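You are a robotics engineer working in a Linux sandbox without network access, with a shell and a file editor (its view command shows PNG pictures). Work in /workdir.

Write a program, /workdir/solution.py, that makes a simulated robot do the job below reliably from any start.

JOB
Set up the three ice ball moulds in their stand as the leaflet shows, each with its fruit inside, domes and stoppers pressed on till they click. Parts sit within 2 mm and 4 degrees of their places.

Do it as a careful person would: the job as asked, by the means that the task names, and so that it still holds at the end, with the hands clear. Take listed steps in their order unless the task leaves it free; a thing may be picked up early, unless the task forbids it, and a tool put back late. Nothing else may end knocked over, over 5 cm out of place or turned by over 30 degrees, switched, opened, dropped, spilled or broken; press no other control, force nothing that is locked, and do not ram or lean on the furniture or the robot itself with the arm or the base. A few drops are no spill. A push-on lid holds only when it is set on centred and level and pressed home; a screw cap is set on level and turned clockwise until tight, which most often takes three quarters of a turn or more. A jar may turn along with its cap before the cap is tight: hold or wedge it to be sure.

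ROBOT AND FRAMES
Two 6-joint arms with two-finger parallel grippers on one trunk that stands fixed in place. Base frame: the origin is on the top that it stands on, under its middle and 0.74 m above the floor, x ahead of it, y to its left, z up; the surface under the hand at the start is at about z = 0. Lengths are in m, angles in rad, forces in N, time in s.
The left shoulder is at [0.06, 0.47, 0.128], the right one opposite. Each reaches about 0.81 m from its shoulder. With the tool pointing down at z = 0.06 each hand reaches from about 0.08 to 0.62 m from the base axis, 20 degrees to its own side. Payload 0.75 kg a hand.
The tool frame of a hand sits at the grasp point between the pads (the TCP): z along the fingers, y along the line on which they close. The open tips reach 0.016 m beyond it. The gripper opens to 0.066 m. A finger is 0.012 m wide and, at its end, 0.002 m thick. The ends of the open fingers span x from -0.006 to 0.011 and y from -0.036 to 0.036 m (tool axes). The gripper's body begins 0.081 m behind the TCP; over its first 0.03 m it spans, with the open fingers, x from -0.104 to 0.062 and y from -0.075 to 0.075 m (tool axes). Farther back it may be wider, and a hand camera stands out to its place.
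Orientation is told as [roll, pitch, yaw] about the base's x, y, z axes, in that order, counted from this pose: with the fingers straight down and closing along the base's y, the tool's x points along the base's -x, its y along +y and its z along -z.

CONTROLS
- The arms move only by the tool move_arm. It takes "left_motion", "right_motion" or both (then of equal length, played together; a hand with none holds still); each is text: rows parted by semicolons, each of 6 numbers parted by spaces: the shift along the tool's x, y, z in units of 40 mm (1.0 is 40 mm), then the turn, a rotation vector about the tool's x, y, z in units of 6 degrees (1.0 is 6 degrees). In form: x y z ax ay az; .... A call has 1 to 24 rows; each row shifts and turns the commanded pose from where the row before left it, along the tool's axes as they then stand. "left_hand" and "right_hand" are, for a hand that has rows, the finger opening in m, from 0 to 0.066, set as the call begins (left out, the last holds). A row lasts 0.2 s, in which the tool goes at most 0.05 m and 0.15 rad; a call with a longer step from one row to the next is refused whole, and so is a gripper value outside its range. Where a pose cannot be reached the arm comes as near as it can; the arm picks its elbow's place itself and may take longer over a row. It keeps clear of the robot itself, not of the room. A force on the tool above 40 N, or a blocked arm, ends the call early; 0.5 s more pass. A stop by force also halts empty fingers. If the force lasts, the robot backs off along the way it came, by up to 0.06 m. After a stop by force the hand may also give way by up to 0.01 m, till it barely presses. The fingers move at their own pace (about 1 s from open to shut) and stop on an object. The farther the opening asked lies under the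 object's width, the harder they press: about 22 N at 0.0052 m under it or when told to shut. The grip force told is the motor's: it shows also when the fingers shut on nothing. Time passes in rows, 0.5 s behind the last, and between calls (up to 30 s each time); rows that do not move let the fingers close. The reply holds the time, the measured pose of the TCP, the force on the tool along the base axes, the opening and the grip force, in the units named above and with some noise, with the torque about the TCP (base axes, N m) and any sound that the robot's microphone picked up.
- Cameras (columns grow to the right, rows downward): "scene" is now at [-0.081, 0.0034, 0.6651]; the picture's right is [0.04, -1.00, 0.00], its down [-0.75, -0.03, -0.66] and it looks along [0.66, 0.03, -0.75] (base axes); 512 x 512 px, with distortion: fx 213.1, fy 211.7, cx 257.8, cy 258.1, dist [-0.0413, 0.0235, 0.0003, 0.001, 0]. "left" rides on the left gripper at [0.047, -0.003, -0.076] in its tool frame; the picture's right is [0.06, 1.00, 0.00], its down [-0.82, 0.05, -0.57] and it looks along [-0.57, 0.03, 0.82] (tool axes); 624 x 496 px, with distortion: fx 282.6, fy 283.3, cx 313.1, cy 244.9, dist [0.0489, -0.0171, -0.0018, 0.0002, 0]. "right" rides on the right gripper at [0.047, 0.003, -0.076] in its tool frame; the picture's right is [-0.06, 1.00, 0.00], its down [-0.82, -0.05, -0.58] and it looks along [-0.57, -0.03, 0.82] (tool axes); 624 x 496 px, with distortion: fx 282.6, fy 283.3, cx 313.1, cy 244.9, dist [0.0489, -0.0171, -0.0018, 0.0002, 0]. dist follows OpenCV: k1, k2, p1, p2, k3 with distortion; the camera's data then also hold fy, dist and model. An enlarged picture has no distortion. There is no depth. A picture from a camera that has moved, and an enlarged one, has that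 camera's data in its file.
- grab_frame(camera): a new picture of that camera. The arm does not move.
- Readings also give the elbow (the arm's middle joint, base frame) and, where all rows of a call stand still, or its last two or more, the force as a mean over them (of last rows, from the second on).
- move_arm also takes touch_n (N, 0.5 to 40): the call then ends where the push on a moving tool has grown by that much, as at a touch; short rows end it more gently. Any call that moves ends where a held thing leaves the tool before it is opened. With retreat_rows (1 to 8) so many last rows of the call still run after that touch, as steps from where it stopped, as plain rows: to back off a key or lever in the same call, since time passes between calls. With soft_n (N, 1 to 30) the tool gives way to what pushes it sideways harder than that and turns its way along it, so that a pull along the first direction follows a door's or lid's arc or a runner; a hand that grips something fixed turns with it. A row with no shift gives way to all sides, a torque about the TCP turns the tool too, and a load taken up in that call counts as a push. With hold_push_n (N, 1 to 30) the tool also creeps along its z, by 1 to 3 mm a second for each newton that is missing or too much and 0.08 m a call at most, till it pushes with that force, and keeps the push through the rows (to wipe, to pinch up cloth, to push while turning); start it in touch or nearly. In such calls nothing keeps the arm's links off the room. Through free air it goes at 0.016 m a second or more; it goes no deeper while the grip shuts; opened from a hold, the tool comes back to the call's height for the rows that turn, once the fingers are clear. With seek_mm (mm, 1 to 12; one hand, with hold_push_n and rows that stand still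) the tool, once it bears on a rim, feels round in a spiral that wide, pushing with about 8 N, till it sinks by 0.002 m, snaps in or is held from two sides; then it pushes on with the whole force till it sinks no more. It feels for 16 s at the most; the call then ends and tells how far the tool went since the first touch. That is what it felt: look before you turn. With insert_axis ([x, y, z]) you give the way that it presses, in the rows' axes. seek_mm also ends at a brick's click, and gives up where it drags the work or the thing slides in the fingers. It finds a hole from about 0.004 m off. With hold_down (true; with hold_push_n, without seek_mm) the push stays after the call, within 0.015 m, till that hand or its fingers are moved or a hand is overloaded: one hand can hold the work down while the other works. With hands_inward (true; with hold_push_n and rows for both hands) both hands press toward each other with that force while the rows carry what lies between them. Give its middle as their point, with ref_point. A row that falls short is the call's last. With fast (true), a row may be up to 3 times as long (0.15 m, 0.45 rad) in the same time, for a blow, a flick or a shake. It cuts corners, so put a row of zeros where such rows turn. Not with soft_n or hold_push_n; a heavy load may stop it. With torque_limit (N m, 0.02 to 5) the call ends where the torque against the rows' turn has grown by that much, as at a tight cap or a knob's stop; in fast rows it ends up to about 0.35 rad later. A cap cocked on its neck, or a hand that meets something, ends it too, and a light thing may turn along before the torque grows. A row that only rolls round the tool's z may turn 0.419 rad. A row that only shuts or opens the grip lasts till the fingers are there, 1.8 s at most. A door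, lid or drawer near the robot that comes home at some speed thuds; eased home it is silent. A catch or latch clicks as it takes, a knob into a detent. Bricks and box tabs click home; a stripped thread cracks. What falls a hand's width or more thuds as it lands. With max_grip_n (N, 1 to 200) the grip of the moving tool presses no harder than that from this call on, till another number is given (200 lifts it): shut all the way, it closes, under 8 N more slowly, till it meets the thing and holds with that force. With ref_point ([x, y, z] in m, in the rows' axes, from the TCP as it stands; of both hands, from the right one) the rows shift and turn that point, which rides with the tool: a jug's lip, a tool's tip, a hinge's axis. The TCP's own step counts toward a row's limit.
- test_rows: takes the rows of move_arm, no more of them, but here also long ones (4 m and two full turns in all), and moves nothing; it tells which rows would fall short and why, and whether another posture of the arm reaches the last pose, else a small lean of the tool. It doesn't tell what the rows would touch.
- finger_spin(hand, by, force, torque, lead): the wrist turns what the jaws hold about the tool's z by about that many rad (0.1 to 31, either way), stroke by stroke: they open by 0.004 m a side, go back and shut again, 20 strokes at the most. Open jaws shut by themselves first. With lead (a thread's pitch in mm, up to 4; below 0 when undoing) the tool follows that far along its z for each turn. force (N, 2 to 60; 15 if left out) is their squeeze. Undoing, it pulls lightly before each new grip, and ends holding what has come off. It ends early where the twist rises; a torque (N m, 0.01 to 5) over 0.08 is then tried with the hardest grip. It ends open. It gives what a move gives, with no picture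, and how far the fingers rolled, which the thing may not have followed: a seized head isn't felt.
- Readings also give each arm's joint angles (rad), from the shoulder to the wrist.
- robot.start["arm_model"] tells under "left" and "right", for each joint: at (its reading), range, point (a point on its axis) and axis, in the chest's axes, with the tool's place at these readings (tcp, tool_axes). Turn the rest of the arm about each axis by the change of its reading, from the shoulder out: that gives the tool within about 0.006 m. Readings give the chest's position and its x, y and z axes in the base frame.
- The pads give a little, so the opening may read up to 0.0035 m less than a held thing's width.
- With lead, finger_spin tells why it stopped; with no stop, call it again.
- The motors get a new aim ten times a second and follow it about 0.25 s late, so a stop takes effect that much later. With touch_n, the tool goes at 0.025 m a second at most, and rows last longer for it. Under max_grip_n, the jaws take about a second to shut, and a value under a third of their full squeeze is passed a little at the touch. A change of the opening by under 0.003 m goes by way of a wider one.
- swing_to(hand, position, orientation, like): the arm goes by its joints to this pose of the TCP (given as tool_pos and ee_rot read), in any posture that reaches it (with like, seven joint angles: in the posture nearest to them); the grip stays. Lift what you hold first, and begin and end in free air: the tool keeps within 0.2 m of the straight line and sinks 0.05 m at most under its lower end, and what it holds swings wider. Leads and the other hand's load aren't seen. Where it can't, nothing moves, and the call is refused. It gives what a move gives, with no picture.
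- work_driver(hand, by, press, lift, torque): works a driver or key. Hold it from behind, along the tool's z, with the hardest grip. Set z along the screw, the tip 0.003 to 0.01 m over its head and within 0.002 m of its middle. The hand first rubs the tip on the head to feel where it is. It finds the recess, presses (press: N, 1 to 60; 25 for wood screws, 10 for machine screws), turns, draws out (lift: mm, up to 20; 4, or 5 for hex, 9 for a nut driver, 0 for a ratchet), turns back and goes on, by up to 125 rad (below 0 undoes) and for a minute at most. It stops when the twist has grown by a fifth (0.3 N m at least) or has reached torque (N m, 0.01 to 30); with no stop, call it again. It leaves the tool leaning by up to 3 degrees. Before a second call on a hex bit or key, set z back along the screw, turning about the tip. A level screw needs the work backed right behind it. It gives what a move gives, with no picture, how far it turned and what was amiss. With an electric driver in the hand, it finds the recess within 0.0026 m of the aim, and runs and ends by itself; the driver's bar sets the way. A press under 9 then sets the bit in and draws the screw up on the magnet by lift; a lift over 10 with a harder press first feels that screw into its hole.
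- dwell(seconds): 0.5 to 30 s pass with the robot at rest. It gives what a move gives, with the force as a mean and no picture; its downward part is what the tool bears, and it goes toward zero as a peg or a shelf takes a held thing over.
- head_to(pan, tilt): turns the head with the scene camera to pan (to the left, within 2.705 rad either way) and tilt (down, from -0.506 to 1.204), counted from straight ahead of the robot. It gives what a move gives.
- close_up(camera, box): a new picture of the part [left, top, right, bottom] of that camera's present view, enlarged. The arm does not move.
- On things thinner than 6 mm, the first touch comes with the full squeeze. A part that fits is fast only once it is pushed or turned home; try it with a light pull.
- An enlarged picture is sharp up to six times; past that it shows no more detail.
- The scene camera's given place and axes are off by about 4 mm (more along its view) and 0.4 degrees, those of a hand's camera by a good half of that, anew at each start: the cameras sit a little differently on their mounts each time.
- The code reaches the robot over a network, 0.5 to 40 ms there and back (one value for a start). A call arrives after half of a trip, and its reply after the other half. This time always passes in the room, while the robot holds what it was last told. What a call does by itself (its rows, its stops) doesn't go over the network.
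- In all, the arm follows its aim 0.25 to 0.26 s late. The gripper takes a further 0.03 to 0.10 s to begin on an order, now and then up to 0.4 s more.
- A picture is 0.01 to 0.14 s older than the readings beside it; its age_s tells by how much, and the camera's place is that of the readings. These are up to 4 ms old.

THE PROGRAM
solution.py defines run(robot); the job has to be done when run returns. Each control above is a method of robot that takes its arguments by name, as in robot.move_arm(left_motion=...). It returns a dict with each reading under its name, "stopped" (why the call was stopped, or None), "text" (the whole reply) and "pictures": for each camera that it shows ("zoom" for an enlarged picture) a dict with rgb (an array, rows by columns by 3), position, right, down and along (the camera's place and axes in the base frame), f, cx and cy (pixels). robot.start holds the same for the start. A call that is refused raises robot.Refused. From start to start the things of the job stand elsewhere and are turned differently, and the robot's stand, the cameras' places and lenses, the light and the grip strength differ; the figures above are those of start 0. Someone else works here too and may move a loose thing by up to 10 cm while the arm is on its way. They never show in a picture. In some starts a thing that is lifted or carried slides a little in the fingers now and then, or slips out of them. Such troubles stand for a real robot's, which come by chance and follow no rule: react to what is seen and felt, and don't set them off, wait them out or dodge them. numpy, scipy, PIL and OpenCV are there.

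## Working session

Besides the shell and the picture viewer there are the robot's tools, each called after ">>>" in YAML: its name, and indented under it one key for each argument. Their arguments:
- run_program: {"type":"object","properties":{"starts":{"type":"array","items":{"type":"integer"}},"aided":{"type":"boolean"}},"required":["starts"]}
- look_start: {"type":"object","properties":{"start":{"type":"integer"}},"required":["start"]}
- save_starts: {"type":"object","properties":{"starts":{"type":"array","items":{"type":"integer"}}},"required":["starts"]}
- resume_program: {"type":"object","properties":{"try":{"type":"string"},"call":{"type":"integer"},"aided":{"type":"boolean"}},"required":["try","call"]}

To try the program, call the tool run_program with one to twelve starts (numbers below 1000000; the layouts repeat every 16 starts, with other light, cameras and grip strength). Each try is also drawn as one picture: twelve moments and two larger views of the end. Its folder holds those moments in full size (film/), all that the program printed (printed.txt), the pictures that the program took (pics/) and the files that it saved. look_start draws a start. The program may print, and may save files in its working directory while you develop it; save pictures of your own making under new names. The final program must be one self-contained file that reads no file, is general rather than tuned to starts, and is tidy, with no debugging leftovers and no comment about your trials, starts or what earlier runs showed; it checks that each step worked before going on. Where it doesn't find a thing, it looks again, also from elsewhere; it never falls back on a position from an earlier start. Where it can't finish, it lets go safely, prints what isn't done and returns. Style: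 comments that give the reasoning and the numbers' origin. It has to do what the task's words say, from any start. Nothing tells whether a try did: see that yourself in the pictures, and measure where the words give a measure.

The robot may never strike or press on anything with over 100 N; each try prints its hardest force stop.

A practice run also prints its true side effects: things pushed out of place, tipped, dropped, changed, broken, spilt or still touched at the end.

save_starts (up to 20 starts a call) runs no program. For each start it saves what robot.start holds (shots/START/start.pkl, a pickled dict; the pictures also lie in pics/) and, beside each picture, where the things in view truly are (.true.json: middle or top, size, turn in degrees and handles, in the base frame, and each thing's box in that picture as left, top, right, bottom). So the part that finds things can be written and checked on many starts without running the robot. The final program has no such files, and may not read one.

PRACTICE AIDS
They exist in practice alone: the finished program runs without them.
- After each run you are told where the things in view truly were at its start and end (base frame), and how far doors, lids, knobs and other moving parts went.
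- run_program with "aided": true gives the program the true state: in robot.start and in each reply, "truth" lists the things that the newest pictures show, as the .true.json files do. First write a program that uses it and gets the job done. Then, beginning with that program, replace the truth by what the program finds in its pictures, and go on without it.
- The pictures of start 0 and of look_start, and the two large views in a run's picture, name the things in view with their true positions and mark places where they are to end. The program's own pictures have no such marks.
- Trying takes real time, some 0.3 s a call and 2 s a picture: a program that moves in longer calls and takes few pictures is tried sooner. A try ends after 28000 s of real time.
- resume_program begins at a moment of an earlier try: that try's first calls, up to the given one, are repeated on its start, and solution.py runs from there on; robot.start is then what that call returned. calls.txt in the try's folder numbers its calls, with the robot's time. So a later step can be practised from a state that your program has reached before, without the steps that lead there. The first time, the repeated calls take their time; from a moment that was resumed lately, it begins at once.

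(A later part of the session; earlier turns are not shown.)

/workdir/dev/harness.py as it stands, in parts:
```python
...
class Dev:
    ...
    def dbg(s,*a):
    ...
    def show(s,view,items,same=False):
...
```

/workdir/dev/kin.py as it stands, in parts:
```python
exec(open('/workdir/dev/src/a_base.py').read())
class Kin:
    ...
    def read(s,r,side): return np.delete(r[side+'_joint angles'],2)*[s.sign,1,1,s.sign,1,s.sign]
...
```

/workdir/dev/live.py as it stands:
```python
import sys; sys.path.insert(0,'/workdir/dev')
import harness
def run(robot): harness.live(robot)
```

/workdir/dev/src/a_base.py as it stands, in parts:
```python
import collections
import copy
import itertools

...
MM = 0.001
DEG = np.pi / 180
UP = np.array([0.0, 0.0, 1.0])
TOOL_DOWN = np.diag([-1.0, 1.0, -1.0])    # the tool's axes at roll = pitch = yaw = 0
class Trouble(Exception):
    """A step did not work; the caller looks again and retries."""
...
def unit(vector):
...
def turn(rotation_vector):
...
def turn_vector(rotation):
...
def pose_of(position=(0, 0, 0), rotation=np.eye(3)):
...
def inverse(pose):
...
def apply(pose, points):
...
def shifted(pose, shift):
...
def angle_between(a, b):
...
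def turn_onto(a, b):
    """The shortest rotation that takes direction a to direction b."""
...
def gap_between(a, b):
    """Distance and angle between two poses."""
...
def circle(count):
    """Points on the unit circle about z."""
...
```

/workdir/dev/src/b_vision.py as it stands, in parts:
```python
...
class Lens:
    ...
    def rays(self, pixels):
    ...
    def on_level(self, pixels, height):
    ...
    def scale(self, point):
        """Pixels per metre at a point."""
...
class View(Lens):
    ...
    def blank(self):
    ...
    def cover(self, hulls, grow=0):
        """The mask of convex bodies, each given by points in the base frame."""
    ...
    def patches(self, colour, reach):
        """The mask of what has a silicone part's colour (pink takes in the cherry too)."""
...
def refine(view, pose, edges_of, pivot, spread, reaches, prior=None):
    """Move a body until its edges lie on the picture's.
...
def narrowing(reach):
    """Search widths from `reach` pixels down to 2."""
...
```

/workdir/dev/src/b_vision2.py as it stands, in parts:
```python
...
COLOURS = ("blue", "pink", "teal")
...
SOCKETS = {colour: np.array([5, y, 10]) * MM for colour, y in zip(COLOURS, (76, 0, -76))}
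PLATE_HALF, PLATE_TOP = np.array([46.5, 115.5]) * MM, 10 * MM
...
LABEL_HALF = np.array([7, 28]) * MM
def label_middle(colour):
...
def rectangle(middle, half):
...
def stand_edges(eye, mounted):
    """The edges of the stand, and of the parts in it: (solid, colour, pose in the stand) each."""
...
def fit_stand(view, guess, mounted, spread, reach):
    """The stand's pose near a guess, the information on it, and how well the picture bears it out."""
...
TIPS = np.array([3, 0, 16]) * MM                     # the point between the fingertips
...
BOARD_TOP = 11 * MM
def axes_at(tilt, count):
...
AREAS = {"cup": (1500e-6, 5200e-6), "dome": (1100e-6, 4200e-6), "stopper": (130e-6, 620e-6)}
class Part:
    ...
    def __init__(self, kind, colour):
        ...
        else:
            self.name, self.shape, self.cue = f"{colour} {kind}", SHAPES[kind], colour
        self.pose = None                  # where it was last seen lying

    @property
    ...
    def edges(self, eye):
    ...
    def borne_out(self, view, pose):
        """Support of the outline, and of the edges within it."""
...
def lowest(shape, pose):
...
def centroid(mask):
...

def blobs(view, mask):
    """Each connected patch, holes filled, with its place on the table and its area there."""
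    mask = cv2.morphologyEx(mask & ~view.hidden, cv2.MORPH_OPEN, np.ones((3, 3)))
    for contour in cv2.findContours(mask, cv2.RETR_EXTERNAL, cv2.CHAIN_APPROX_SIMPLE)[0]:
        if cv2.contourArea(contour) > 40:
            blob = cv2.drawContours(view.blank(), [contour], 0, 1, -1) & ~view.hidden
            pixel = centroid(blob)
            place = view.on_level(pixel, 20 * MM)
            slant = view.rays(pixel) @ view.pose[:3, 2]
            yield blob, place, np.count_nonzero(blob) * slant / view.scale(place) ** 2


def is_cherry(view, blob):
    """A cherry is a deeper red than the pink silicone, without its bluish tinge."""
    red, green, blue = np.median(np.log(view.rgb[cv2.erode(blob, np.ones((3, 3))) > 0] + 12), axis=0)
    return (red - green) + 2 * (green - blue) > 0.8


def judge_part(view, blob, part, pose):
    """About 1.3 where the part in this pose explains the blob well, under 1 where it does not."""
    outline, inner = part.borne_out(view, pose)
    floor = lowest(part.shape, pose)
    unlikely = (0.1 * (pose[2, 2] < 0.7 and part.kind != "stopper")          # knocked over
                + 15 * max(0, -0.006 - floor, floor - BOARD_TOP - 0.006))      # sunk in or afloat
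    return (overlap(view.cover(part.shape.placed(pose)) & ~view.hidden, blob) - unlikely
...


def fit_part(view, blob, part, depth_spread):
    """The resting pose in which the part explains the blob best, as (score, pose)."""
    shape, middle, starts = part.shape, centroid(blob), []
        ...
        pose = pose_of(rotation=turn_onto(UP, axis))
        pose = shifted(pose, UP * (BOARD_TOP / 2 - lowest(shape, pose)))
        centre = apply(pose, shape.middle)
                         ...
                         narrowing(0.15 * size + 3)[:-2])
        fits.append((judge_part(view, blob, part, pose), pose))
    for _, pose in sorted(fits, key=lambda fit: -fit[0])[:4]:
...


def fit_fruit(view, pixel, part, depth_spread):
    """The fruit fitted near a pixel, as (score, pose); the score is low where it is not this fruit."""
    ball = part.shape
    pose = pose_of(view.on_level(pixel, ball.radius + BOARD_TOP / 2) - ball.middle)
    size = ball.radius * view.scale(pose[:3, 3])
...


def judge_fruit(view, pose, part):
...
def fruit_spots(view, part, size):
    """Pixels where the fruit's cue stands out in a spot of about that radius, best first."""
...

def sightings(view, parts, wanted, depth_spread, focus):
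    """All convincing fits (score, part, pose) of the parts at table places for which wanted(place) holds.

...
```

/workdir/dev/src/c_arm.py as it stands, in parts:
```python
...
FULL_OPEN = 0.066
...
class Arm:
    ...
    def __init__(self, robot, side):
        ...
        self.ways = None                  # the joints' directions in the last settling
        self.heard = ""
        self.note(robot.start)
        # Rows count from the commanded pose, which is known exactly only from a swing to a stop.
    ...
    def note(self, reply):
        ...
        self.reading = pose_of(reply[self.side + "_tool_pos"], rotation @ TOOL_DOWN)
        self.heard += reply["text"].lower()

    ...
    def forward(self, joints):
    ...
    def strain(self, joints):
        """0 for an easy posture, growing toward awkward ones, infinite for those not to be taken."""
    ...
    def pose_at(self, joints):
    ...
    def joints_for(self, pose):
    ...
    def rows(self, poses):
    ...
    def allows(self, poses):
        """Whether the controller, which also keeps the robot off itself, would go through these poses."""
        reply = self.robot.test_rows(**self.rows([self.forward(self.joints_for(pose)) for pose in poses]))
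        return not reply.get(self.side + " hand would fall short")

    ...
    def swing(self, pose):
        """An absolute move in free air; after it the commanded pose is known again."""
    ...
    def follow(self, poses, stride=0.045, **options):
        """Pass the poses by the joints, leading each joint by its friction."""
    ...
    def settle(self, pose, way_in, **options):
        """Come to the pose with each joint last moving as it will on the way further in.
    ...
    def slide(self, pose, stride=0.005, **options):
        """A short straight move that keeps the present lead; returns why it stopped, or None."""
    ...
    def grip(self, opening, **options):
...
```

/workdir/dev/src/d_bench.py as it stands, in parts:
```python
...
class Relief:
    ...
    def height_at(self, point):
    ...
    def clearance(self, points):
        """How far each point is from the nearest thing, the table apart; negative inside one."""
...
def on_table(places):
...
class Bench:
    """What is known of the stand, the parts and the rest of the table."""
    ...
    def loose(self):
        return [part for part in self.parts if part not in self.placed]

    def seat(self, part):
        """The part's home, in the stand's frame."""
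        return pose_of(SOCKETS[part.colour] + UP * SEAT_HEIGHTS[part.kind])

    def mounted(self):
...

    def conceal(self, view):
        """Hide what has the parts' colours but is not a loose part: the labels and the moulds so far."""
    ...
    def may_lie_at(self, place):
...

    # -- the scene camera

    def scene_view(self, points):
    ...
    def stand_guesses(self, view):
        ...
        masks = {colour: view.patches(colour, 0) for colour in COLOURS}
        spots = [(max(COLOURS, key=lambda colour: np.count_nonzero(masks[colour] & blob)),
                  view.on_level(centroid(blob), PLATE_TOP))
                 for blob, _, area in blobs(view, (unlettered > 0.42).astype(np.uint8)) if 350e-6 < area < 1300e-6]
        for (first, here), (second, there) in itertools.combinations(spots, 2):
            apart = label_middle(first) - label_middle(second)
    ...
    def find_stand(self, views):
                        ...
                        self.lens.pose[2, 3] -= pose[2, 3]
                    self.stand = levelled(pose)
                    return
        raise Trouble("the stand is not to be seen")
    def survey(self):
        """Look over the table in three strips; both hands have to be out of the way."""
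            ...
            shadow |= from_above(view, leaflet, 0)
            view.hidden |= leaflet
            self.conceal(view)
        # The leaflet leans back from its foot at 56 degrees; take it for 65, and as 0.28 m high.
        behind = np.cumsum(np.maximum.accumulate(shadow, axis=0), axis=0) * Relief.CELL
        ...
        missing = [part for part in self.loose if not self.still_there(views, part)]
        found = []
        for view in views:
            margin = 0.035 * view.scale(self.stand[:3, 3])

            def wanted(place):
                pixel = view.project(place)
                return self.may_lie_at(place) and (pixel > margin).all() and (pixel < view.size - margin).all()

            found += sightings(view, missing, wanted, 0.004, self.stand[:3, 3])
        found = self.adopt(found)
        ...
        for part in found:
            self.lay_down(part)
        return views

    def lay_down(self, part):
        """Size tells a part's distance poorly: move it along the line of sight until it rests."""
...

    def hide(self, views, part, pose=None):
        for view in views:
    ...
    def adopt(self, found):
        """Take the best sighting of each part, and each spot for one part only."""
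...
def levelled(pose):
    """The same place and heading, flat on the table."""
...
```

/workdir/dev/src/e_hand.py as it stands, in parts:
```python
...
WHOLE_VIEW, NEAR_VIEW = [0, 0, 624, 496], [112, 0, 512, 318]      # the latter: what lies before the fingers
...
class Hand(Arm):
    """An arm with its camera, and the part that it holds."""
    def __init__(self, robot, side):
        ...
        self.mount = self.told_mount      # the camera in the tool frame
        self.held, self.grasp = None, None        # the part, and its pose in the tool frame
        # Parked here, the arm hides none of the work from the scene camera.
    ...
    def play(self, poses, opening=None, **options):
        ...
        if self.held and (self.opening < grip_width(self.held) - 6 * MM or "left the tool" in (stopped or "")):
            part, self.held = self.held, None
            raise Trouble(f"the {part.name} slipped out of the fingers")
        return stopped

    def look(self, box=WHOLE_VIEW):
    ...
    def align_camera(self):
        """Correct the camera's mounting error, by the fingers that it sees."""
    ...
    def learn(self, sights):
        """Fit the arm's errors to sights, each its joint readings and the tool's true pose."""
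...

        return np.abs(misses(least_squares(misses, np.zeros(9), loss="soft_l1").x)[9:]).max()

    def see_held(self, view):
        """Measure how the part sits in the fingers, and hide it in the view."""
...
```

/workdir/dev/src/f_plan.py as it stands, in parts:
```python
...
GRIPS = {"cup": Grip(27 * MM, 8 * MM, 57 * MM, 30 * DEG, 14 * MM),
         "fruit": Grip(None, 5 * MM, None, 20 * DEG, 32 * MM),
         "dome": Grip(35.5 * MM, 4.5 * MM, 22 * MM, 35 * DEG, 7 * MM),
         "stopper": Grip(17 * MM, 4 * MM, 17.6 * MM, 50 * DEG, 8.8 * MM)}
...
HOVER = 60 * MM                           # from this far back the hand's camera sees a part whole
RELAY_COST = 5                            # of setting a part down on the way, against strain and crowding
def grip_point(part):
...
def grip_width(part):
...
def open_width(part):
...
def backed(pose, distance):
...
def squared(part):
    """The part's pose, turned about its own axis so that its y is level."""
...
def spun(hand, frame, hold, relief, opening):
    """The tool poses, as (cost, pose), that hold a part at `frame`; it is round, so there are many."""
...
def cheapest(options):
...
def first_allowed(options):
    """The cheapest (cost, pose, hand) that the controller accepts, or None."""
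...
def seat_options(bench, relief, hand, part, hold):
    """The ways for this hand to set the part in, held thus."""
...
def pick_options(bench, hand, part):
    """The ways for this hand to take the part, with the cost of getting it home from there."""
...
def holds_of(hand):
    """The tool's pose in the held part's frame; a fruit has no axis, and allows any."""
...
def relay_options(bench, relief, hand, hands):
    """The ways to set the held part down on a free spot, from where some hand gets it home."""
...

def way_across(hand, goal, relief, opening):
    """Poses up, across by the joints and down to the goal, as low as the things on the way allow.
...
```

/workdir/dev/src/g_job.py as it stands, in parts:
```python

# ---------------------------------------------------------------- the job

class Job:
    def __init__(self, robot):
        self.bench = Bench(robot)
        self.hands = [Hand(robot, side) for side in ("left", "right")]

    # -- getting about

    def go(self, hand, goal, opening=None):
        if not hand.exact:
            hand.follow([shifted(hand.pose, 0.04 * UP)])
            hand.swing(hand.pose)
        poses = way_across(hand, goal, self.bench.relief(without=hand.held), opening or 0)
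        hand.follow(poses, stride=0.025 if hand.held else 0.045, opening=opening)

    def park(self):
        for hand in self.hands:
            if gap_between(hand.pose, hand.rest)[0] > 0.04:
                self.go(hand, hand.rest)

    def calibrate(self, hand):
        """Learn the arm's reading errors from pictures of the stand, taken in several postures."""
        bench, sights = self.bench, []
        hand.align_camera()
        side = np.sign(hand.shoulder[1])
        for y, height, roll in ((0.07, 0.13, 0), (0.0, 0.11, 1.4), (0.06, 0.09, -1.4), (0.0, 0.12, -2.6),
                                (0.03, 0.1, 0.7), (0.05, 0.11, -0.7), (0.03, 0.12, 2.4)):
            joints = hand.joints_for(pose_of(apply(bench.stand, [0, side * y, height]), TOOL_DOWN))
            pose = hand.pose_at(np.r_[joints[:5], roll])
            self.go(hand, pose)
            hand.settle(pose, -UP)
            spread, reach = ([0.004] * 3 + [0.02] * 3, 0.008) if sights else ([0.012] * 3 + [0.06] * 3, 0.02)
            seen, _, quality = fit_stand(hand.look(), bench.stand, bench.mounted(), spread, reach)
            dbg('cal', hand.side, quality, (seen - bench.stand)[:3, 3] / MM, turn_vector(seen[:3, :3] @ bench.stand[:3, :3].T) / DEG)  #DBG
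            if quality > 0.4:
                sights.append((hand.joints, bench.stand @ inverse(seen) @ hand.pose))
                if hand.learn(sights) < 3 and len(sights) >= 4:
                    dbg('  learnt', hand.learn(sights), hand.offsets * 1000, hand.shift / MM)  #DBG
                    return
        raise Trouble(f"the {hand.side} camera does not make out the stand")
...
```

```bash
cd /workdir/dev; python3 - <<'E'
def edit(p,*pairs):
    s=open(p).read()
    for a,b in pairs:
        if isinstance(a,tuple):
            i=s.index(a[0]); j=s.index(a[1],i) if a[1] else len(s); s=s[:i]+b+s[j:]
        else:
            assert a in s,a; s=s.replace(a,b)
    open(p,'w').write(s)
open('ed.py','w').write('''def edit(p,*pairs):
    p='/workdir/dev/src/'+p; s=open(p).read()
    for a,b in pairs:
        if isinstance(a,tuple):
            i=s.index(a[0]); j=s.index(a[1],i) if a[1] else len(s); s=s[:i]+b+s[j:]
        else:
            assert a in s,a; s=s.replace(a,b)
    open(p,'w').write(s)
''')
edit('src/b_vision2.py',
(('def blobs(','def is_cherry'),'''def blobs(view, mask):
    """Each connected patch of the mask, holes filled."""
    mask = cv2.morphologyEx(mask & ~view.hidden, cv2.MORPH_OPEN, np.ones((3, 3)))
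    for contour in cv2.findContours(mask, cv2.RETR_EXTERNAL, cv2.CHAIN_APPROX_SIMPLE)[0]:
        if cv2.contourArea(contour) > 40:
            yield cv2.drawContours(view.blank(), [contour], 0, 1, -1) & ~view.hidden


def true_area(view, blob, height):
    """The blob's area square to the line of sight, if it is at that height."""
    pixel = centroid(blob)
    return np.count_nonzero(blob) * (view.rays(pixel) @ view.pose[:3, 2]) / view.scale(view.on_level(pixel, height)) ** 2


'''),
('def judge_part(view, blob, part, pose):','def judge_part(view, blob, part, pose, floor):'),
('''    floor = lowest(part.shape, pose)
''',''),
("15 * max(0, -0.006 - floor, floor - BOARD_TOP - 0.006))      # sunk in or afloat","15 * max(0, abs(lowest(part.shape, pose) - floor) - 0.012))      # sunk in or afloat"),
('def fit_part(view, blob, part, depth_spread):\n    """The resting pose in which','def fit_part(view, blob, part, floor, depth_spread):\n    """The pose, resting at about the floor\'s height, in which'),
('UP * (BOARD_TOP / 2 - lowest','UP * (floor - lowest'),
('judge_part(view, blob, part, pose), pose','judge_part(view, blob, part, pose, floor), pose'),
('def fit_fruit(view, pixel, part, depth_spread):','def fit_fruit(view, pixel, part, floor, depth_spread):'),
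('ball.radius + BOARD_TOP / 2)','ball.radius + floor)'),
(('def sightings(',None),'''def sightings(view, part, floors_at, depth_spread, focus):
    """All convincing fits of the part, as (score, part, pose).

    floors_at(place) gives the heights at which it may rest there, none where it isn't looked for.
    `focus` is a point at about its distance.
    """
    fits = []
    if part.kind == "fruit":
        spots = fruit_spots(view, part, part.shape.radius * view.scale(focus))
        spots = [(spot, floors_at(view.on_level(spot, 15 * MM))) for spot in spots]
        for spot, floors in [(spot, floors) for spot, floors in spots if floors][:8]:
            fits.append(fit_fruit(view, spot, part, floors[0], depth_spread))
        return [(score, part, pose) for score, pose in fits if score > 0.3]
    least, most = AREAS[part.kind]
    for blob in blobs(view, view.patches(part.colour, 0.008 * view.scale(focus))):
        for floor in floors_at(view.on_level(centroid(blob), 20 * MM)):
            area = true_area(view, blob, floor + 15 * MM)
            if least < area < most and not (part.colour == "pink" and area < 700e-6 and is_cherry(view, blob)):
                fits.append(fit_part(view, blob, part, floor, depth_spread))
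    return [(score, part, pose) for score, pose in fits if score > 0.9]


def fit_on_seat(view, part, seat):
    """The best fit, as (score, pose), of a part that sits in its seat or lies askew on it.

    There it merges with a mould of its own colour, so it is looked for by its edges.
    """
    if part.kind == "fruit":
        pose, _ = refine(view, seat, part.edges, part.shape.middle, [0.004, 0.004, 0.002] + [DEG] * 3, narrowing(14))
        return judge_fruit(view, pose, part), pose
    starts = [seat]
    if part.kind == "stopper":
        starts += [shifted(seat, 4 * MM * UP) @ pose_of(rotation=turn_onto(UP, axis)) for axis in axes_at(22, 6)]
        starts += [shifted(seat, 17 * MM * UP - 15 * MM * out) @ pose_of(rotation=turn_onto(UP, out)) for out in circle(10)]
    else:
        starts += [shifted(seat, ring * 7 * MM * out + 5 * MM * UP) for ring in (1, 2, 3) for out in circle(6 * ring)]
    coloured = view.patches(part.colour, 0.008 * view.scale(seat[:3, 3]))

    def score(pose):
        inside = cv2.erode(view.cover(part.shape.placed(pose)), np.ones((5, 5))) & ~view.hidden
        outline, inner = part.borne_out(view, pose)
        stray = 1 - np.count_nonzero(inside & coloured) / max(np.count_nonzero(inside), 1)
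        # The inside of a cup or of a dome's neck is dark, and may show the fruit.
        allowed = {"cup": 0.3, "dome": 0.05, "stopper": 0.03}[part.kind]
        return (outline.sum() / (len(outline) + 8) + inner.sum() / (len(inner) + 8)) / 2 - 4 * max(0, stray - allowed)

    reaches, fits = narrowing(4 * MM * view.scale(seat[:3, 3])), []
    for start in starts:
        pose, _ = refine(view, start, part.edges, part.shape.middle, [0.004] * 3 + [6 * DEG] * 3, reaches)
        fits.append((score(pose), pose))
        if fits[0][0] > 0.75:
            break
    return max(fits, key=lambda fit: fit[0])
'''))
edit('src/d_bench.py',
(('    def conceal(','    # -- the scene camera'),'''    def conceal(self, view, part):
        """A copy of the view without what looks like the part but isn't loose: labels, moulds so far."""
        view = copy.copy(view)
        colour = "pink" if part.name == "cherry" else part.colour
        hulls = [apply(self.stand, rectangle(label_middle(colour), LABEL_HALF))]
        for other in self.placed:
            if other.cue in (colour, part.cue):
                hulls += other.shape.placed(self.stand @ self.seat(other))
        view.hidden = view.hidden | view.cover(hulls, int(2.5 * MM * view.scale(self.stand[:3, 3])) + 1)
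        return view

    def floors_at(self, place):
        """The heights at which a part seen there may rest: table or board, and on the stand more."""
        if not on_table(place) or self.leaflet.height_at(place) > 0:
            return []
        by_stand = (np.abs(apply(inverse(self.stand), place)[:2]) < PLATE_HALF + 0.015).all()
        return [BOARD_TOP / 2] + ([20 * MM, 40 * MM] if by_stand else [])

    def sight(self, view, parts, wanted, depth_spread, focus):
        """Convincing fits of the parts, at places for which wanted(place) holds."""
        return [sighting for part in parts for sighting in sightings(
            self.conceal(view, part), part, lambda place: self.floors_at(place) if wanted(place) else [],
            depth_spread, focus)]

    def off_home(self, part):
        """How far the part's middle is from its home, sideways and in height, and its tilt."""
        miss = apply(inverse(self.stand @ self.seat(part)), part.middle) - part.shape.middle
        return np.linalg.norm(miss[:2]), abs(miss[2]), 0 if part.kind == "fruit" else angle_between(part.pose[:3, 2], UP)

    def is_home(self, part):
        # A seated part is centred by its seat; one that has missed it stands 4 mm higher or more.
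        limits = (12 * MM, 9 * MM, 1) if part.kind == "fruit" else (2 * MM, 3 * MM, 4 * DEG)
        return part.pose is not None and np.less(self.off_home(part), limits).all()

'''),
('''        spots = [(max(COLOURS, key=lambda colour: np.count_nonzero(masks[colour] & blob)),
                  view.on_level(centroid(blob), PLATE_TOP))
                 for blob, _, area in blobs(view, (unlettered > 0.42).astype(np.uint8)) if 350e-6 < area < 1300e-6]''',
'''        spots = [(max(COLOURS, key=lambda colour: np.count_nonzero(masks[colour] & blob)),
                  view.on_level(centroid(blob), PLATE_TOP))
                 for blob in blobs(view, (unlettered > 0.42).astype(np.uint8))
                 if 350e-6 < true_area(view, blob, PLATE_TOP) < 1300e-6]'''),
("                    self.stand = levelled(pose)\n","""                    self.stand = levelled(pose)
"""),
("            view.hidden |= leaflet\n            self.conceal(view)\n","            view.hidden |= leaflet\n"),
("return self.may_lie_at(place) and (pixel > margin)","return (pixel > margin)"),
("found += sightings(view, missing, wanted, 0.004, self.stand[:3, 3])","found += self.sight(view, missing, wanted, 0.004, self.stand[:3, 3])"),
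("        found = []\n        for view in views:\n            margin","        for part in missing:\n            part.pose = None\n        found = []\n        for view in views:\n            margin"),
("            self.lay_down(part)\n        return views\n","            self.lay_down(part, self.lens.eye, 0.014)\n"),
(('    def lay_down(','    def hide('),'''    def lay_down(self, part, eye, most):
        """Size tells a part's distance poorly: move it along the line of sight until it rests."""
        points, sight = np.vstack(part.shape.placed(part.pose)), unit(part.middle - eye)
        foot = points[points[:, 2] < points[:, 2].min() + 0.5 * MM].mean(axis=0)
        for floor in (BOARD_TOP, 0):
            shift = sight * (floor - foot[2]) / sight[2]
            on_plate = (np.abs(apply(inverse(self.stand), foot + shift)[:2]) < PLATE_HALF).all()
            if abs(shift[2]) < most and (on_plate or self.boards.height_at(foot + shift) > 0) == (floor > 0):
                part.pose = shifted(part.pose, shift)
                return

'''),
("        return [part for part in self.parts if part not in self.placed]\n","""        return [part for part in self.parts if part not in self.placed]

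    def is_due(self, part):
        \"\"\"Whether all that goes under the part is in place.\"\"\"
        return part is next((other for other in self.loose if other.colour == part.colour), None)
"""))
edit('src/c_arm.py',
('        self.heard = ""\n','        self.clicks = 0\n'),
('self.heard += reply["text"].lower()','self.clicks += any(sound in str(reply.get("heard")) for sound in ("snap", "click"))'),
('''        reply = self.robot.test_rows(**self.rows([self.forward(self.joints_for(pose)) for pose in poses]))
''','''        stations = [self.joints_for(pose) for pose in poses]
        stations = list(np.linspace(self.joints, stations[0], 5)[1:-1]) + stations
        reply = self.robot.test_rows(**self.rows([self.forward(joints) for joints in stations]))
'''))
edit('src/e_hand.py',
('''            part, self.held = self.held, None
''','''            part, self.held = self.held, None
            super().play([self.command], open_width(part))
'''))
edit('src/f_plan.py',
(('def way_across(',None),'''def way_over(hand, corners, relief, opening):
    """Poses up, by the joints past the corners, and down to the last: as low as the things allow.

    A load is carried low, so that it has not far to fall. Returns None if there is no such way.
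    """
    corners, points = [hand.pose] + corners, hand.outline(max(opening, hand.opening))
    room, stride = (0.018, 0.02) if hand.held else (0.028, 0.04)
    for height in np.arange(min(corner[2, 3] for corner in corners), 0.34, 0.008):
        def raised(pose):
            return shifted(pose, UP * max(0, height - pose[2, 3]))

        poses = [raised(corners[0])]
        for start, end in zip(corners, corners[1:]):
            first, last = hand.joints_for(raised(start)), hand.joints_for(raised(end))
            count = max(1.2 * gap_between(raised(start), raised(end))[0] / stride, np.abs(last - first).max() / 0.12)
            poses += [raised(hand.pose_at(joints)) for joints in np.linspace(first, last, int(count) + 2)[1:]]
        placed = np.stack([apply(pose, points) for pose in poses])
        if min(relief.clearance(placed).min(), placed[..., 2].min()) > room:
            return poses + corners[-1:]
    return None


def way_to(bench, hand, goal, opening):
    """The way to the goal. A load goes along the stand's side, and not over the other moulds."""
    relief, here, routes = bench.relief(), hand.pose, [[]]
    if hand.held:
        start, end = (apply(inverse(bench.stand), pose[:3, 3]) for pose in (here, goal))
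        lane = PLATE_HALF[0] + hand.held.shape.radius + 0.022
        corner_y = np.clip(start[1], -PLATE_HALF[1] - 0.02, PLATE_HALF[1] + 0.02)
        for x in (-lane, lane):
            routes += [[[x, end[1], start[2]]], [[x, corner_y, start[2]], [x, end[1], start[2]]]]
    ways = []
    for route in routes:
        # The tool turns on the way there, and then moves in without turning.
        turned = [hand.pose_at(joints) for joints in np.linspace(hand.joints, hand.joints_for(goal), len(route) + 1)[1:]]
        corners = [pose_of(apply(bench.stand, spot), pose[:3, :3]) for spot, pose in zip(route, turned)]
        if all(hand.strain(hand.joints_for(corner)) < 4 for corner in corners):
            poses = way_over(hand, corners + [goal], relief, opening)
            if poses:
                places = np.array([pose[:3, 3] for pose in poses])
                over_things = relief.clearance(places * [1, 1, 0] + 0.022 * UP) < 0.006 + (
                    hand.held.shape.radius / 2 if hand.held else 0)
                ways.append((len(poses) + 5 * over_things.sum() + 20 * places[:, 2].sum(), poses))
    if not ways:
        raise Trouble(f"the {hand.side} hand has no clear way")
    dbg('  ways', [round(w[0]) for w in ways])  #DBG
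    return min(ways, key=lambda way: way[0])[1]


def viewpoints(hand, relief, point, distance):
    """Tool poses, as (cost, pose, hand), from which the hand's camera looks down at the point."""
    return [(cost, pose, hand) for lean in np.array([0, -15, 15, 30]) * DEG
            for cost, pose in spun(hand, pose_of(point), backed(pose_of(rotation=turn([0, lean, 0]) @ TOOL_DOWN), distance),
                                   relief, FULL_OPEN)]
'''))
open('src/g_job.py','w').write('''

# ---------------------------------------------------------------- the job

ATTEMPTS = 9                              # for each part, set-downs on the way included


class Job:
    def __init__(self, robot):
        self.robot, self.bench = robot, Bench(robot)
        self.hands = [Hand(robot, side) for side in ("left", "right")]

    @property
    def clicks(self):
        return sum(hand.clicks for hand in self.hands)

    # -- getting about

    def go(self, hand, goal, opening=None):
        for other in self.hands:
            if other is not hand:
                self.park(other)
        self.move(hand, goal, opening)

    def move(self, hand, goal, opening=None):
        if not hand.exact:
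            hand.follow([shifted(hand.pose, 0.04 * UP)])
            hand.swing(hand.pose)
        hand.follow(way_to(self.bench, hand, goal, opening or 0), stride=0.025 if hand.held else 0.045, opening=opening)

    def park(self, hand):
        if gap_between(hand.pose, hand.rest)[0] > 0.05:
            self.move(hand, hand.rest)

    def calibrate(self, hand):
        """Learn the arm's reading errors from pictures of the stand, taken in several postures."""
        bench, sights = self.bench, []
        hand.align_camera()
        side = np.sign(hand.shoulder[1])
        for y, height, roll in ((0.07, 0.13, 0), (0.0, 0.11, 1.4), (0.06, 0.09, -1.4), (0.0, 0.12, -2.6),
                                (0.03, 0.1, 0.7), (0.05, 0.11, -0.7), (0.03, 0.12, 2.4)):
            joints = hand.joints_for(pose_of(apply(bench.stand, [0, side * y, height]), TOOL_DOWN))
            pose = hand.pose_at(np.r_[joints[:5], roll])
            self.go(hand, pose)
            hand.settle(pose, -UP)
            spread, reach = ([0.004] * 3 + [0.02] * 3, 0.008) if sights else ([0.012] * 3 + [0.06] * 3, 0.02)
            seen, _, quality = fit_stand(hand.look(), bench.stand, bench.mounted(), spread, reach)
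            dbg('cal', hand.side, quality, (seen - bench.stand)[:3, 3] / MM, turn_vector(seen[:3, :3] @ bench.stand[:3, :3].T) / DEG)  #DBG
            if quality > 0.4:
                sights.append((hand.joints, bench.stand @ inverse(seen) @ hand.pose))
                if hand.learn(sights) < 3 and len(sights) >= 4:
                    dbg('  learnt', hand.learn(sights), hand.offsets * 1000, hand.shift / MM)  #DBG
                    hand.calibrated = True
                    return
        hand.learn([])
        raise Trouble(f"the {hand.side} camera does not make out the stand")

    # -- finding a part

    def look_at(self, point, distance, unlike=None):
        """Bring a hand's camera over the point, from another side than the pose `unlike`."""
        relief = self.bench.relief()
        options = [option for hand in self.hands for option in viewpoints(hand, relief, point, distance)]
        choice = first_allowed([(cost + 2 * (unlike is not None and pose[:3, 0] @ unlike[:3, 0] > -0.3), pose, hand)
                                for cost, pose, hand in options])
        if choice:
            self.go(choice[2], choice[1], FULL_OPEN)
            return choice[2]
        return None

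    def see_seat(self, hand, part):
        """Whether the hand's camera shows the part in its seat, or askew on it; notes its pose."""
        bench, view = self.bench, hand.look()
        stand, _, quality = fit_stand(view, bench.stand, bench.mounted(), [0.003] * 3 + [0.012] * 3, 0.005)
        stand = stand if quality > 0.3 else bench.stand
        score, pose = fit_on_seat(view, part, stand @ bench.seat(part))
        show(view, [(pose, part.edges(apply(inverse(pose), view.eye)))])  #DBG
        part.pose = bench.stand @ inverse(stand) @ pose
        dbg('  seat?', quality, score, np.array(bench.off_home(part)) / [MM, MM, DEG])  #DBG
        if score < 0.45:
            part.pose = None
        return part.pose is not None

    def search(self, part):
        """Look for a part that the survey missed: on its seat, enlarged, then with the hands."""
        bench = self.bench
        seat = (bench.stand @ bench.seat(part))[:3, 3] + UP * part.shape.height
        if part.lost_at is not None:
            hand = self.look_at(seat, HOVER)
            if hand and self.see_seat(hand, part):
                return
        last = bench.stand[:3, 3] if part.lost_at is None else part.lost_at * [1, 1, 0]
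        for hand in self.hands:
            self.park(hand)
        tiles = [np.array([x, y, 0]) for x in (0.1, 0.3, 0.5) for y in np.arange(-0.5, 0.6, 0.2)]
        tiles.sort(key=lambda tile: np.linalg.norm(tile - last))
        for tile in [last] + tiles:
            view = bench.scene_view(rectangle(tile, (0.13, 0.13)))
            if bench.pick_out(view, part, 0.005, tile):
                return
        pose = None
        for spot in [last, last] + [apply(bench.stand, [0.02, y, 0]) for y in (0.04, -0.04) * 2] + tiles:
            hand = self.look_at(spot, 0.16, pose)
            if hand:
                pose = hand.pose
                if bench.pick_out(hand.look(), part, 0.008, spot):
                    return
        raise Trouble(f"the {part.name} is nowhere to be seen")

    def spot(self, hand, part):
        """Find the part anew with the hand's camera."""
        bench, expected = self.bench, part.middle
        if bench.off_home(part)[0] < 0.026:
            found = self.see_seat(hand, part)
        else:
            view = hand.look(NEAR_VIEW)
            found = bench.pick_out(view, part, 0.008, expected, 0.04)
            if found:
                dbg('  spot', (part.middle - expected) / MM, angle_between(part.pose[:3, 2], UP) / DEG)  #DBG
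                show(view, [(part.pose, part.edges(apply(inverse(part.pose), view.eye)))])  #DBG
        if not found:
            part.pose, part.lost_at = None, expected
            raise Trouble(f"the {part.name} is not where it was seen")

    # -- taking it

    def hover_over(self, part):
        """Bring the best placed hand over the part; returns it and its pose for the grasp."""
        looking = None
        for _ in range(5):
            options = [option for hand in self.hands for option in pick_options(self.bench, hand, part)]
            if looking:                   # changing hand or posture has to be worth it
                options = [(cost + (0.5 * gap_between(pose, hand.pose)[1] if hand is looking else 1.5), pose, hand)
                           for cost, pose, hand in options]
            choice = first_allowed(options)
            if choice is None:
                raise Trouble(f"no hand gets at the {part.name}")
            cost, pose, hand = choice
            dbg(' plan', hand.side, cost, 'tilt', angle_between(pose[:3, 2], -UP) / DEG, 'lean', angle_between(pose[:3, 2], -squared(part)[:3, 2]) / DEG, hand.joints_for(pose))  #DBG
            shift, angle = gap_between(hand.pose, backed(pose, HOVER))
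            if hand is looking and shift < 0.025 and angle < 18 * DEG:
                return hand, pose
            self.go(hand, backed(pose, HOVER), FULL_OPEN)
            self.spot(hand, part)
            looking = hand
        raise Trouble(f"the {part.name} looks different from each side")

    def pick(self, part):
        """Close a hand on the part; returns that hand."""
        hand, pose = self.hover_over(part)
        point = grip_point(part)
        # Line up with the fingertips just short of the part, and check once more where it lies.
        short = TIPS[2] - np.vstack(part.shape.placed(inverse(pose) @ part.pose))[:, 2].min() + 6 * MM
        for _ in range(5):
            hand.settle(backed(pose, short), pose[:3, 2], opening=open_width(part))
            view, before = hand.look(NEAR_VIEW), squared(part)
            part.pose, _ = refine(view, before, part.edges, point, [0.003, 0.003, 0.001] + [3 * DEG] * 3, narrowing(12))
            show(view, [(part.pose, part.edges(apply(inverse(part.pose), view.eye)))])  #DBG
            outline = part.borne_out(view, part.pose)[0]
            if outline.sum() < 0.4 * len(outline) + 3:
                part.pose, part.lost_at = None, part.middle
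                raise Trouble(f"the {part.name} has moved")
            pose = shifted(pose, apply(part.pose, point) - apply(before, point))
            miss = apply(inverse(hand.pose), backed(pose, short)[:3, 3])
            dbg('  near', outline.mean(), (apply(part.pose, point) - apply(before, point)) / MM, 'miss', miss / MM)  #DBG
            if np.abs(miss[:2]).max() < 1.7 * MM:
                break
        # Whatever happens from here on, the part has to be looked for again.
        lying, part.pose, part.lost_at = part.pose, None, part.middle
        stopped = hand.slide(pose, touch_n=12)
        dbg('  down', stopped, apply(inverse(hand.pose), pose[:3, 3]) / MM, hand.force)  #DBG
        if stopped:
            raise Trouble(f"the fingers met something at the {part.name}")
        hand.grip(0, max_grip_n=8 if part.kind == "fruit" else 200)
        dbg('  width', hand.opening / MM, grip_width(part) / MM)  #DBG
        if not -4.5 * MM < hand.opening - grip_width(part) < 1.5 * MM:
            hand.grip(open_width(part))
            raise Trouble(f"the fingers did not close on the {part.name}")
        # The pads have centred it between them.
        grasp = inverse(hand.pose) @ lying
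        rotation = turn_onto(grasp[:3, 2], grasp[:3, 2] * [1, 0, 1]) @ grasp[:3, :3]
        hand.held, hand.grasp = part, pose_of(apply(grasp, point) * [1, 0, 1] - rotation @ point, rotation)
        return hand

    # -- setting it in

    def let_go(self, hand, opening, way_out):
        hand.held.lost_at, hand.held = hand.pose[:3, 3], None
        hand.grip(opening)
        hand.follow([shifted(hand.pose, distance * way_out) for distance in (0.025, HOVER)], stride=0.02)

    def line_up(self, hand, pose):
        """Hold the part just over its seat, true to the stand as the hand's camera sees it.

        Returns the tool's pose with the part home, and the direction in.
        """
        bench, part = self.bench, hand.held
        entry, stand = GRIPS[part.kind].entry, bench.stand
        for attempt in range(7):
            gap = 4 * MM if attempt else 16 * MM
            hand.settle(shifted(pose, stand[:3, 2] * (entry + gap)), -stand[:3, 2])
            view = hand.look()
            hand.see_held(view)
            stand, _, quality = fit_stand(view, stand, bench.mounted(), [0.003] * 3 + [0.012] * 3, 0.004)
            show(view, [(stand, stand_edges(apply(inverse(stand), view.eye), bench.mounted()))], same=True)  #DBG
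            if quality < 0.35:
                raise Trouble("the stand is not where it was seen")
            seat, now = stand @ bench.seat(part), hand.pose @ hand.grasp
            if part.kind == "fruit":
                foot = apply(now, part.shape.middle) - UP * part.shape.radius
                tilt, home = 0, shifted(now, seat[:3, 3] - foot)
            else:
                foot, tilt = now[:3, 3], angle_between(now[:3, 2], seat[:3, 2])
                home = pose_of(seat[:3, 3], turn_onto(now[:3, 2], seat[:3, 2]) @ now[:3, :3])
            pose, miss = home @ inverse(hand.grasp), apply(inverse(seat), foot)
            dbg('  line', quality, (apply(stand, SOCKETS[part.colour]) - apply(bench.stand, SOCKETS[part.colour])) / MM, turn_vector(stand[:3, :3] @ bench.stand[:3, :3].T) / DEG, 'miss', (miss - UP * (entry + gap)) / MM, tilt / DEG)  #DBG
            # The chamfers take up 2.3 mm (stopper) to 3.5 mm (dome); the way in adds about one.
            leeway = (0.8 if part.kind == "stopper" else 1.2) + 0.15 * attempt
            if attempt and np.linalg.norm(miss[:2]) < leeway * MM and tilt < 2 * DEG:
                return pose, -stand[:3, 2]
        raise Trouble(f"the {part.name} does not come true over its seat")

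    def press(self, hand, pose, way_in):
        """Push the held part on from the pose until it clicks, and let go; returns whether it did.

        The arm is soft: each millimetre of command beyond the seat adds about a newton.
        """
        clicks = self.clicks
        for depth in np.array([2, 5, 8, 11, 15, 19]) * MM:
            stopped = hand.slide(shifted(pose, way_in * depth), stride=0.003)
            dbg('   press', depth / MM, stopped, (hand.pose - pose)[:3, 3] / MM, hand.force, self.clicks > clicks)  #DBG
            if stopped or self.clicks > clicks:
                break
        if not stopped and depth > 5 * MM:
            hand.slide(pose)
        self.let_go(hand, open_width(hand.held), -hand.pose[:3, 2])
        return self.clicks > clicks

    def set_in(self, hand, pose):
        """Returns whether the part is in place afterwards."""
        part = hand.held
        self.go(hand, shifted(pose, UP * (GRIPS[part.kind].entry + 22 * MM)))
        pose, way_in = self.line_up(hand, pose)
        if part.kind in ("dome", "stopper"):
            clicked = self.press(hand, pose, way_in)
            self.see_seat(hand, part)  #DBG
            return clicked
        if part.kind == "fruit":
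            # The fingers fit into the cup until the fruit is 12 mm over the bowl's bottom.
            hand.slide(shifted(pose, -way_in * 12 * MM))
            self.let_go(hand, grip_width(part) + 4 * MM, -way_in)
            hand.grip(FULL_OPEN)
        else:
            hand.slide(shifted(pose, way_in * 2 * MM), stride=0.003)
            dbg('  in', (hand.pose - pose)[:3, 3] / MM, hand.force)  #DBG
            self.let_go(hand, FULL_OPEN, -hand.pose[:3, 2])
        return self.see_seat(hand, part) and self.bench.is_home(part)

    def set_down(self, hand):
        """Set the held part down on a free spot, from where the next grasp can take it home."""
        part = hand.held
        choice = first_allowed(relay_options(self.bench, self.bench.relief(), hand, self.hands))
        dbg(' relay', choice and (choice[0], choice[1][:3, 3]))  #DBG
        if choice is None:
            raise Trouble(f"there is nowhere to set the {part.name} down")
        lying = choice[1] @ hand.grasp
        self.go(hand, shifted(choice[1], 0.025 * UP))
        with contextlib.suppress(Trouble):
            hand.see_held(hand.look())
        pose = lying @ inverse(hand.grasp)
        hand.settle(shifted(pose, 0.01 * UP), -UP)
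        hand.slide(shifted(pose, -2 * MM * UP), stride=0.003)
        dbg('  set down', (hand.pose - pose)[:3, 3] / MM, hand.force)  #DBG
        self.let_go(hand, open_width(part), -hand.pose[:3, 2])

    def deliver(self, hand):
        """Take the held part to its seat, if this hand can; returns whether it is in place."""
        bench, part = self.bench, hand.held
        hand.follow([shifted(hand.pose, 0.025 * UP)], stride=0.015)
        hand.see_held(hand.look())
        relief = bench.relief()
        options = [option for hold in holds_of(hand) for option in seat_options(bench, relief, hand, part, hold)]
        choice = first_allowed([option for option in options if option[0] < RELAY_COST + 1])
        dbg(' seat', cheapest(options), choice and hand.joints_for(choice[1]))  #DBG
        if choice:
            return self.set_in(hand, choice[1])
        self.set_down(hand)
        return False

    def mount(self, part, clicked):
        """One attempt to get the part home, from wherever it is; returns whether it is there."""
        bench = self.bench
        if part.pose is None:
            self.search(part)
        elif bench.off_home(part)[0] < 0.026:
            hand = self.look_at(part.middle, HOVER + part.shape.height / 2)
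            if not (hand and self.see_seat(hand, part)):
                raise Trouble(f"the {part.name} is not on its seat after all")
        if not bench.is_home(part):
            return self.deliver(self.pick(part))
        if part.kind in ("cup", "fruit") or clicked:
            return True
        hand = self.pick(part)
        return self.press(hand, hand.pose, -UP)

    # -- the whole

    def clear_away(self):
        """Put down what is held, and park both hands."""
        for hand in self.hands:
            if hand.held:
                try:
                    self.set_down(hand)
                except (Trouble, self.robot.Refused):
                    if hand.held:         # lower it where it is, until it touches
                        hand.slide(shifted(hand.pose, -UP * hand.pose[2, 3]), touch_n=6)
                        self.let_go(hand, open_width(hand.held), UP)
        for hand in self.hands:
            self.park(hand)

    def do(self):
        """Work through the parts in the leaflet's order: cups, fruit, domes, stoppers."""
        bench, attempts, clicks = self.bench, collections.Counter(), 0
        for hand in self.hands:
            hand.swing(hand.rest)
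        while True:
            due = [part for part in bench.loose if bench.is_due(part) and attempts[part] < ATTEMPTS]
            if not due:
                break
            part = due[0]
            dbg('==', part.name)  #DBG
            if not attempts[part]:
                clicks = self.clicks
            attempts[part] += 1
            try:
                self.clear_away()
                bench.survey()
                for hand in self.hands:
                    if not hand.calibrated:
                        self.calibrate(hand)
                if self.mount(part, self.clicks > clicks):
                    bench.placed.append(part)
            except (Trouble, self.robot.Refused) as trouble:
                print(f"Looking again: {trouble}.")
                dbg('!!', trouble)  #DBG
        self.clear_away()


def run(robot):
    job = Job(robot)
    job.do()
    missing = [part.name for part in job.bench.loose]
    print("Not in place: " + ", ".join(missing) + "." if missing else "All three moulds are set up.")
''')
edit('src/a_base.py',("import copy\n","import contextlib\nimport copy\n"))
edit('src/b_vision2.py',("        self.pose = None                  # where it was last seen lying\n","        self.pose = None                  # where it lies, if that is known\n        self.lost_at = None               # where it last left sight or the hand\n"))
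edit('src/e_hand.py',("        self.held, self.grasp = None, None ","        self.calibrated = False\n        self.held, self.grasp = None, None "),
("            part, self.held = self.held, None\n","            part, self.held = self.held, None\n            part.lost_at = self.pose[:3, 3]\n"),
("[9:]).max()","[9:]).max(initial=0)"))
edit('src/d_bench.py',
("    def off_home(",'''    def pick_out(self, view, part, depth_spread, focus, within=1.0):
        """Whether the view shows the part that near the focus; notes its pose."""
        rivals = [other for other in self.loose if other.cue == part.cue]
        found = self.sight(view, rivals, lambda place: np.linalg.norm((place - focus)[:2]) < within, depth_spread, focus)
        dbg('  sight', [(round(s, 2), p.name, round(lowest(p.shape, q) / MM), round(angle_between(q[:3, 2], UP) / DEG)) for s, p, q in found])  #DBG
        if part not in self.adopt(found):
            return False
        if part.kind in ("fruit", "stopper") or view.pose is self.lens.pose:
            self.lay_down(part, view.eye, 0.014 if view.pose is self.lens.pose else 0.008)
        return True

    def off_home('''))
E
python3 h7.py; cp live.py ../solution.py
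```

```text
   cherry [-2.  0. -0.] 0 0 False
009_start2 [ 0.7 10.2  0. ] [1.7 0.9 0.4] [-0.1  0.3 -0.3] 4.9 0.5
   pink cup [ 0. -0. -0.] 0 0 False
009_start4 [1.7 5.2 0. ] [1.  0.4 0.3] [-0.4  0.3 -0.3] 5.3 0.7
011_start5 [ 1.5 -3.8  0. ] [0.6 2.  0.2] [ 0.7 -0.3 -0.3] 5.2 0.5
011_start26 [ 5.5 -3.1  0. ] [1.3 0.6 0.2] [ 0.4 -0.2 -0.3] 4.6 0.5
   pink stopper [-1.  2.  2.] 2 90 False
011_start45 [6.7 4.7 0. ] [0.7 0.7 0.8] [0.4 0.6 0.1] 5.1 0.6
   grape [-2. -1. -0.] 0 0 False
011_start55 [2.2 6.9 0. ] [1.7 1.7 0.5] [ 0.5 -1.2 -0.1] 4.8 0.6
   pink cup [  9.   4. -10.] 2 0 True
011_start24 [ 1.7 -0.8  0. ] [2.6 1.3 2.8] [ 1.1  0.2 -1.2] 5.5 0.5
   melon ball [-0. -1. -0.] 0 74 False
   grape [-1. -1. -0.] 0 167 False
011_start43 [ 6.7 -7.5  0. ] [1.2 1.1 0.4] [-0.1 -1.4 -0.3] 5.3 0.8
```

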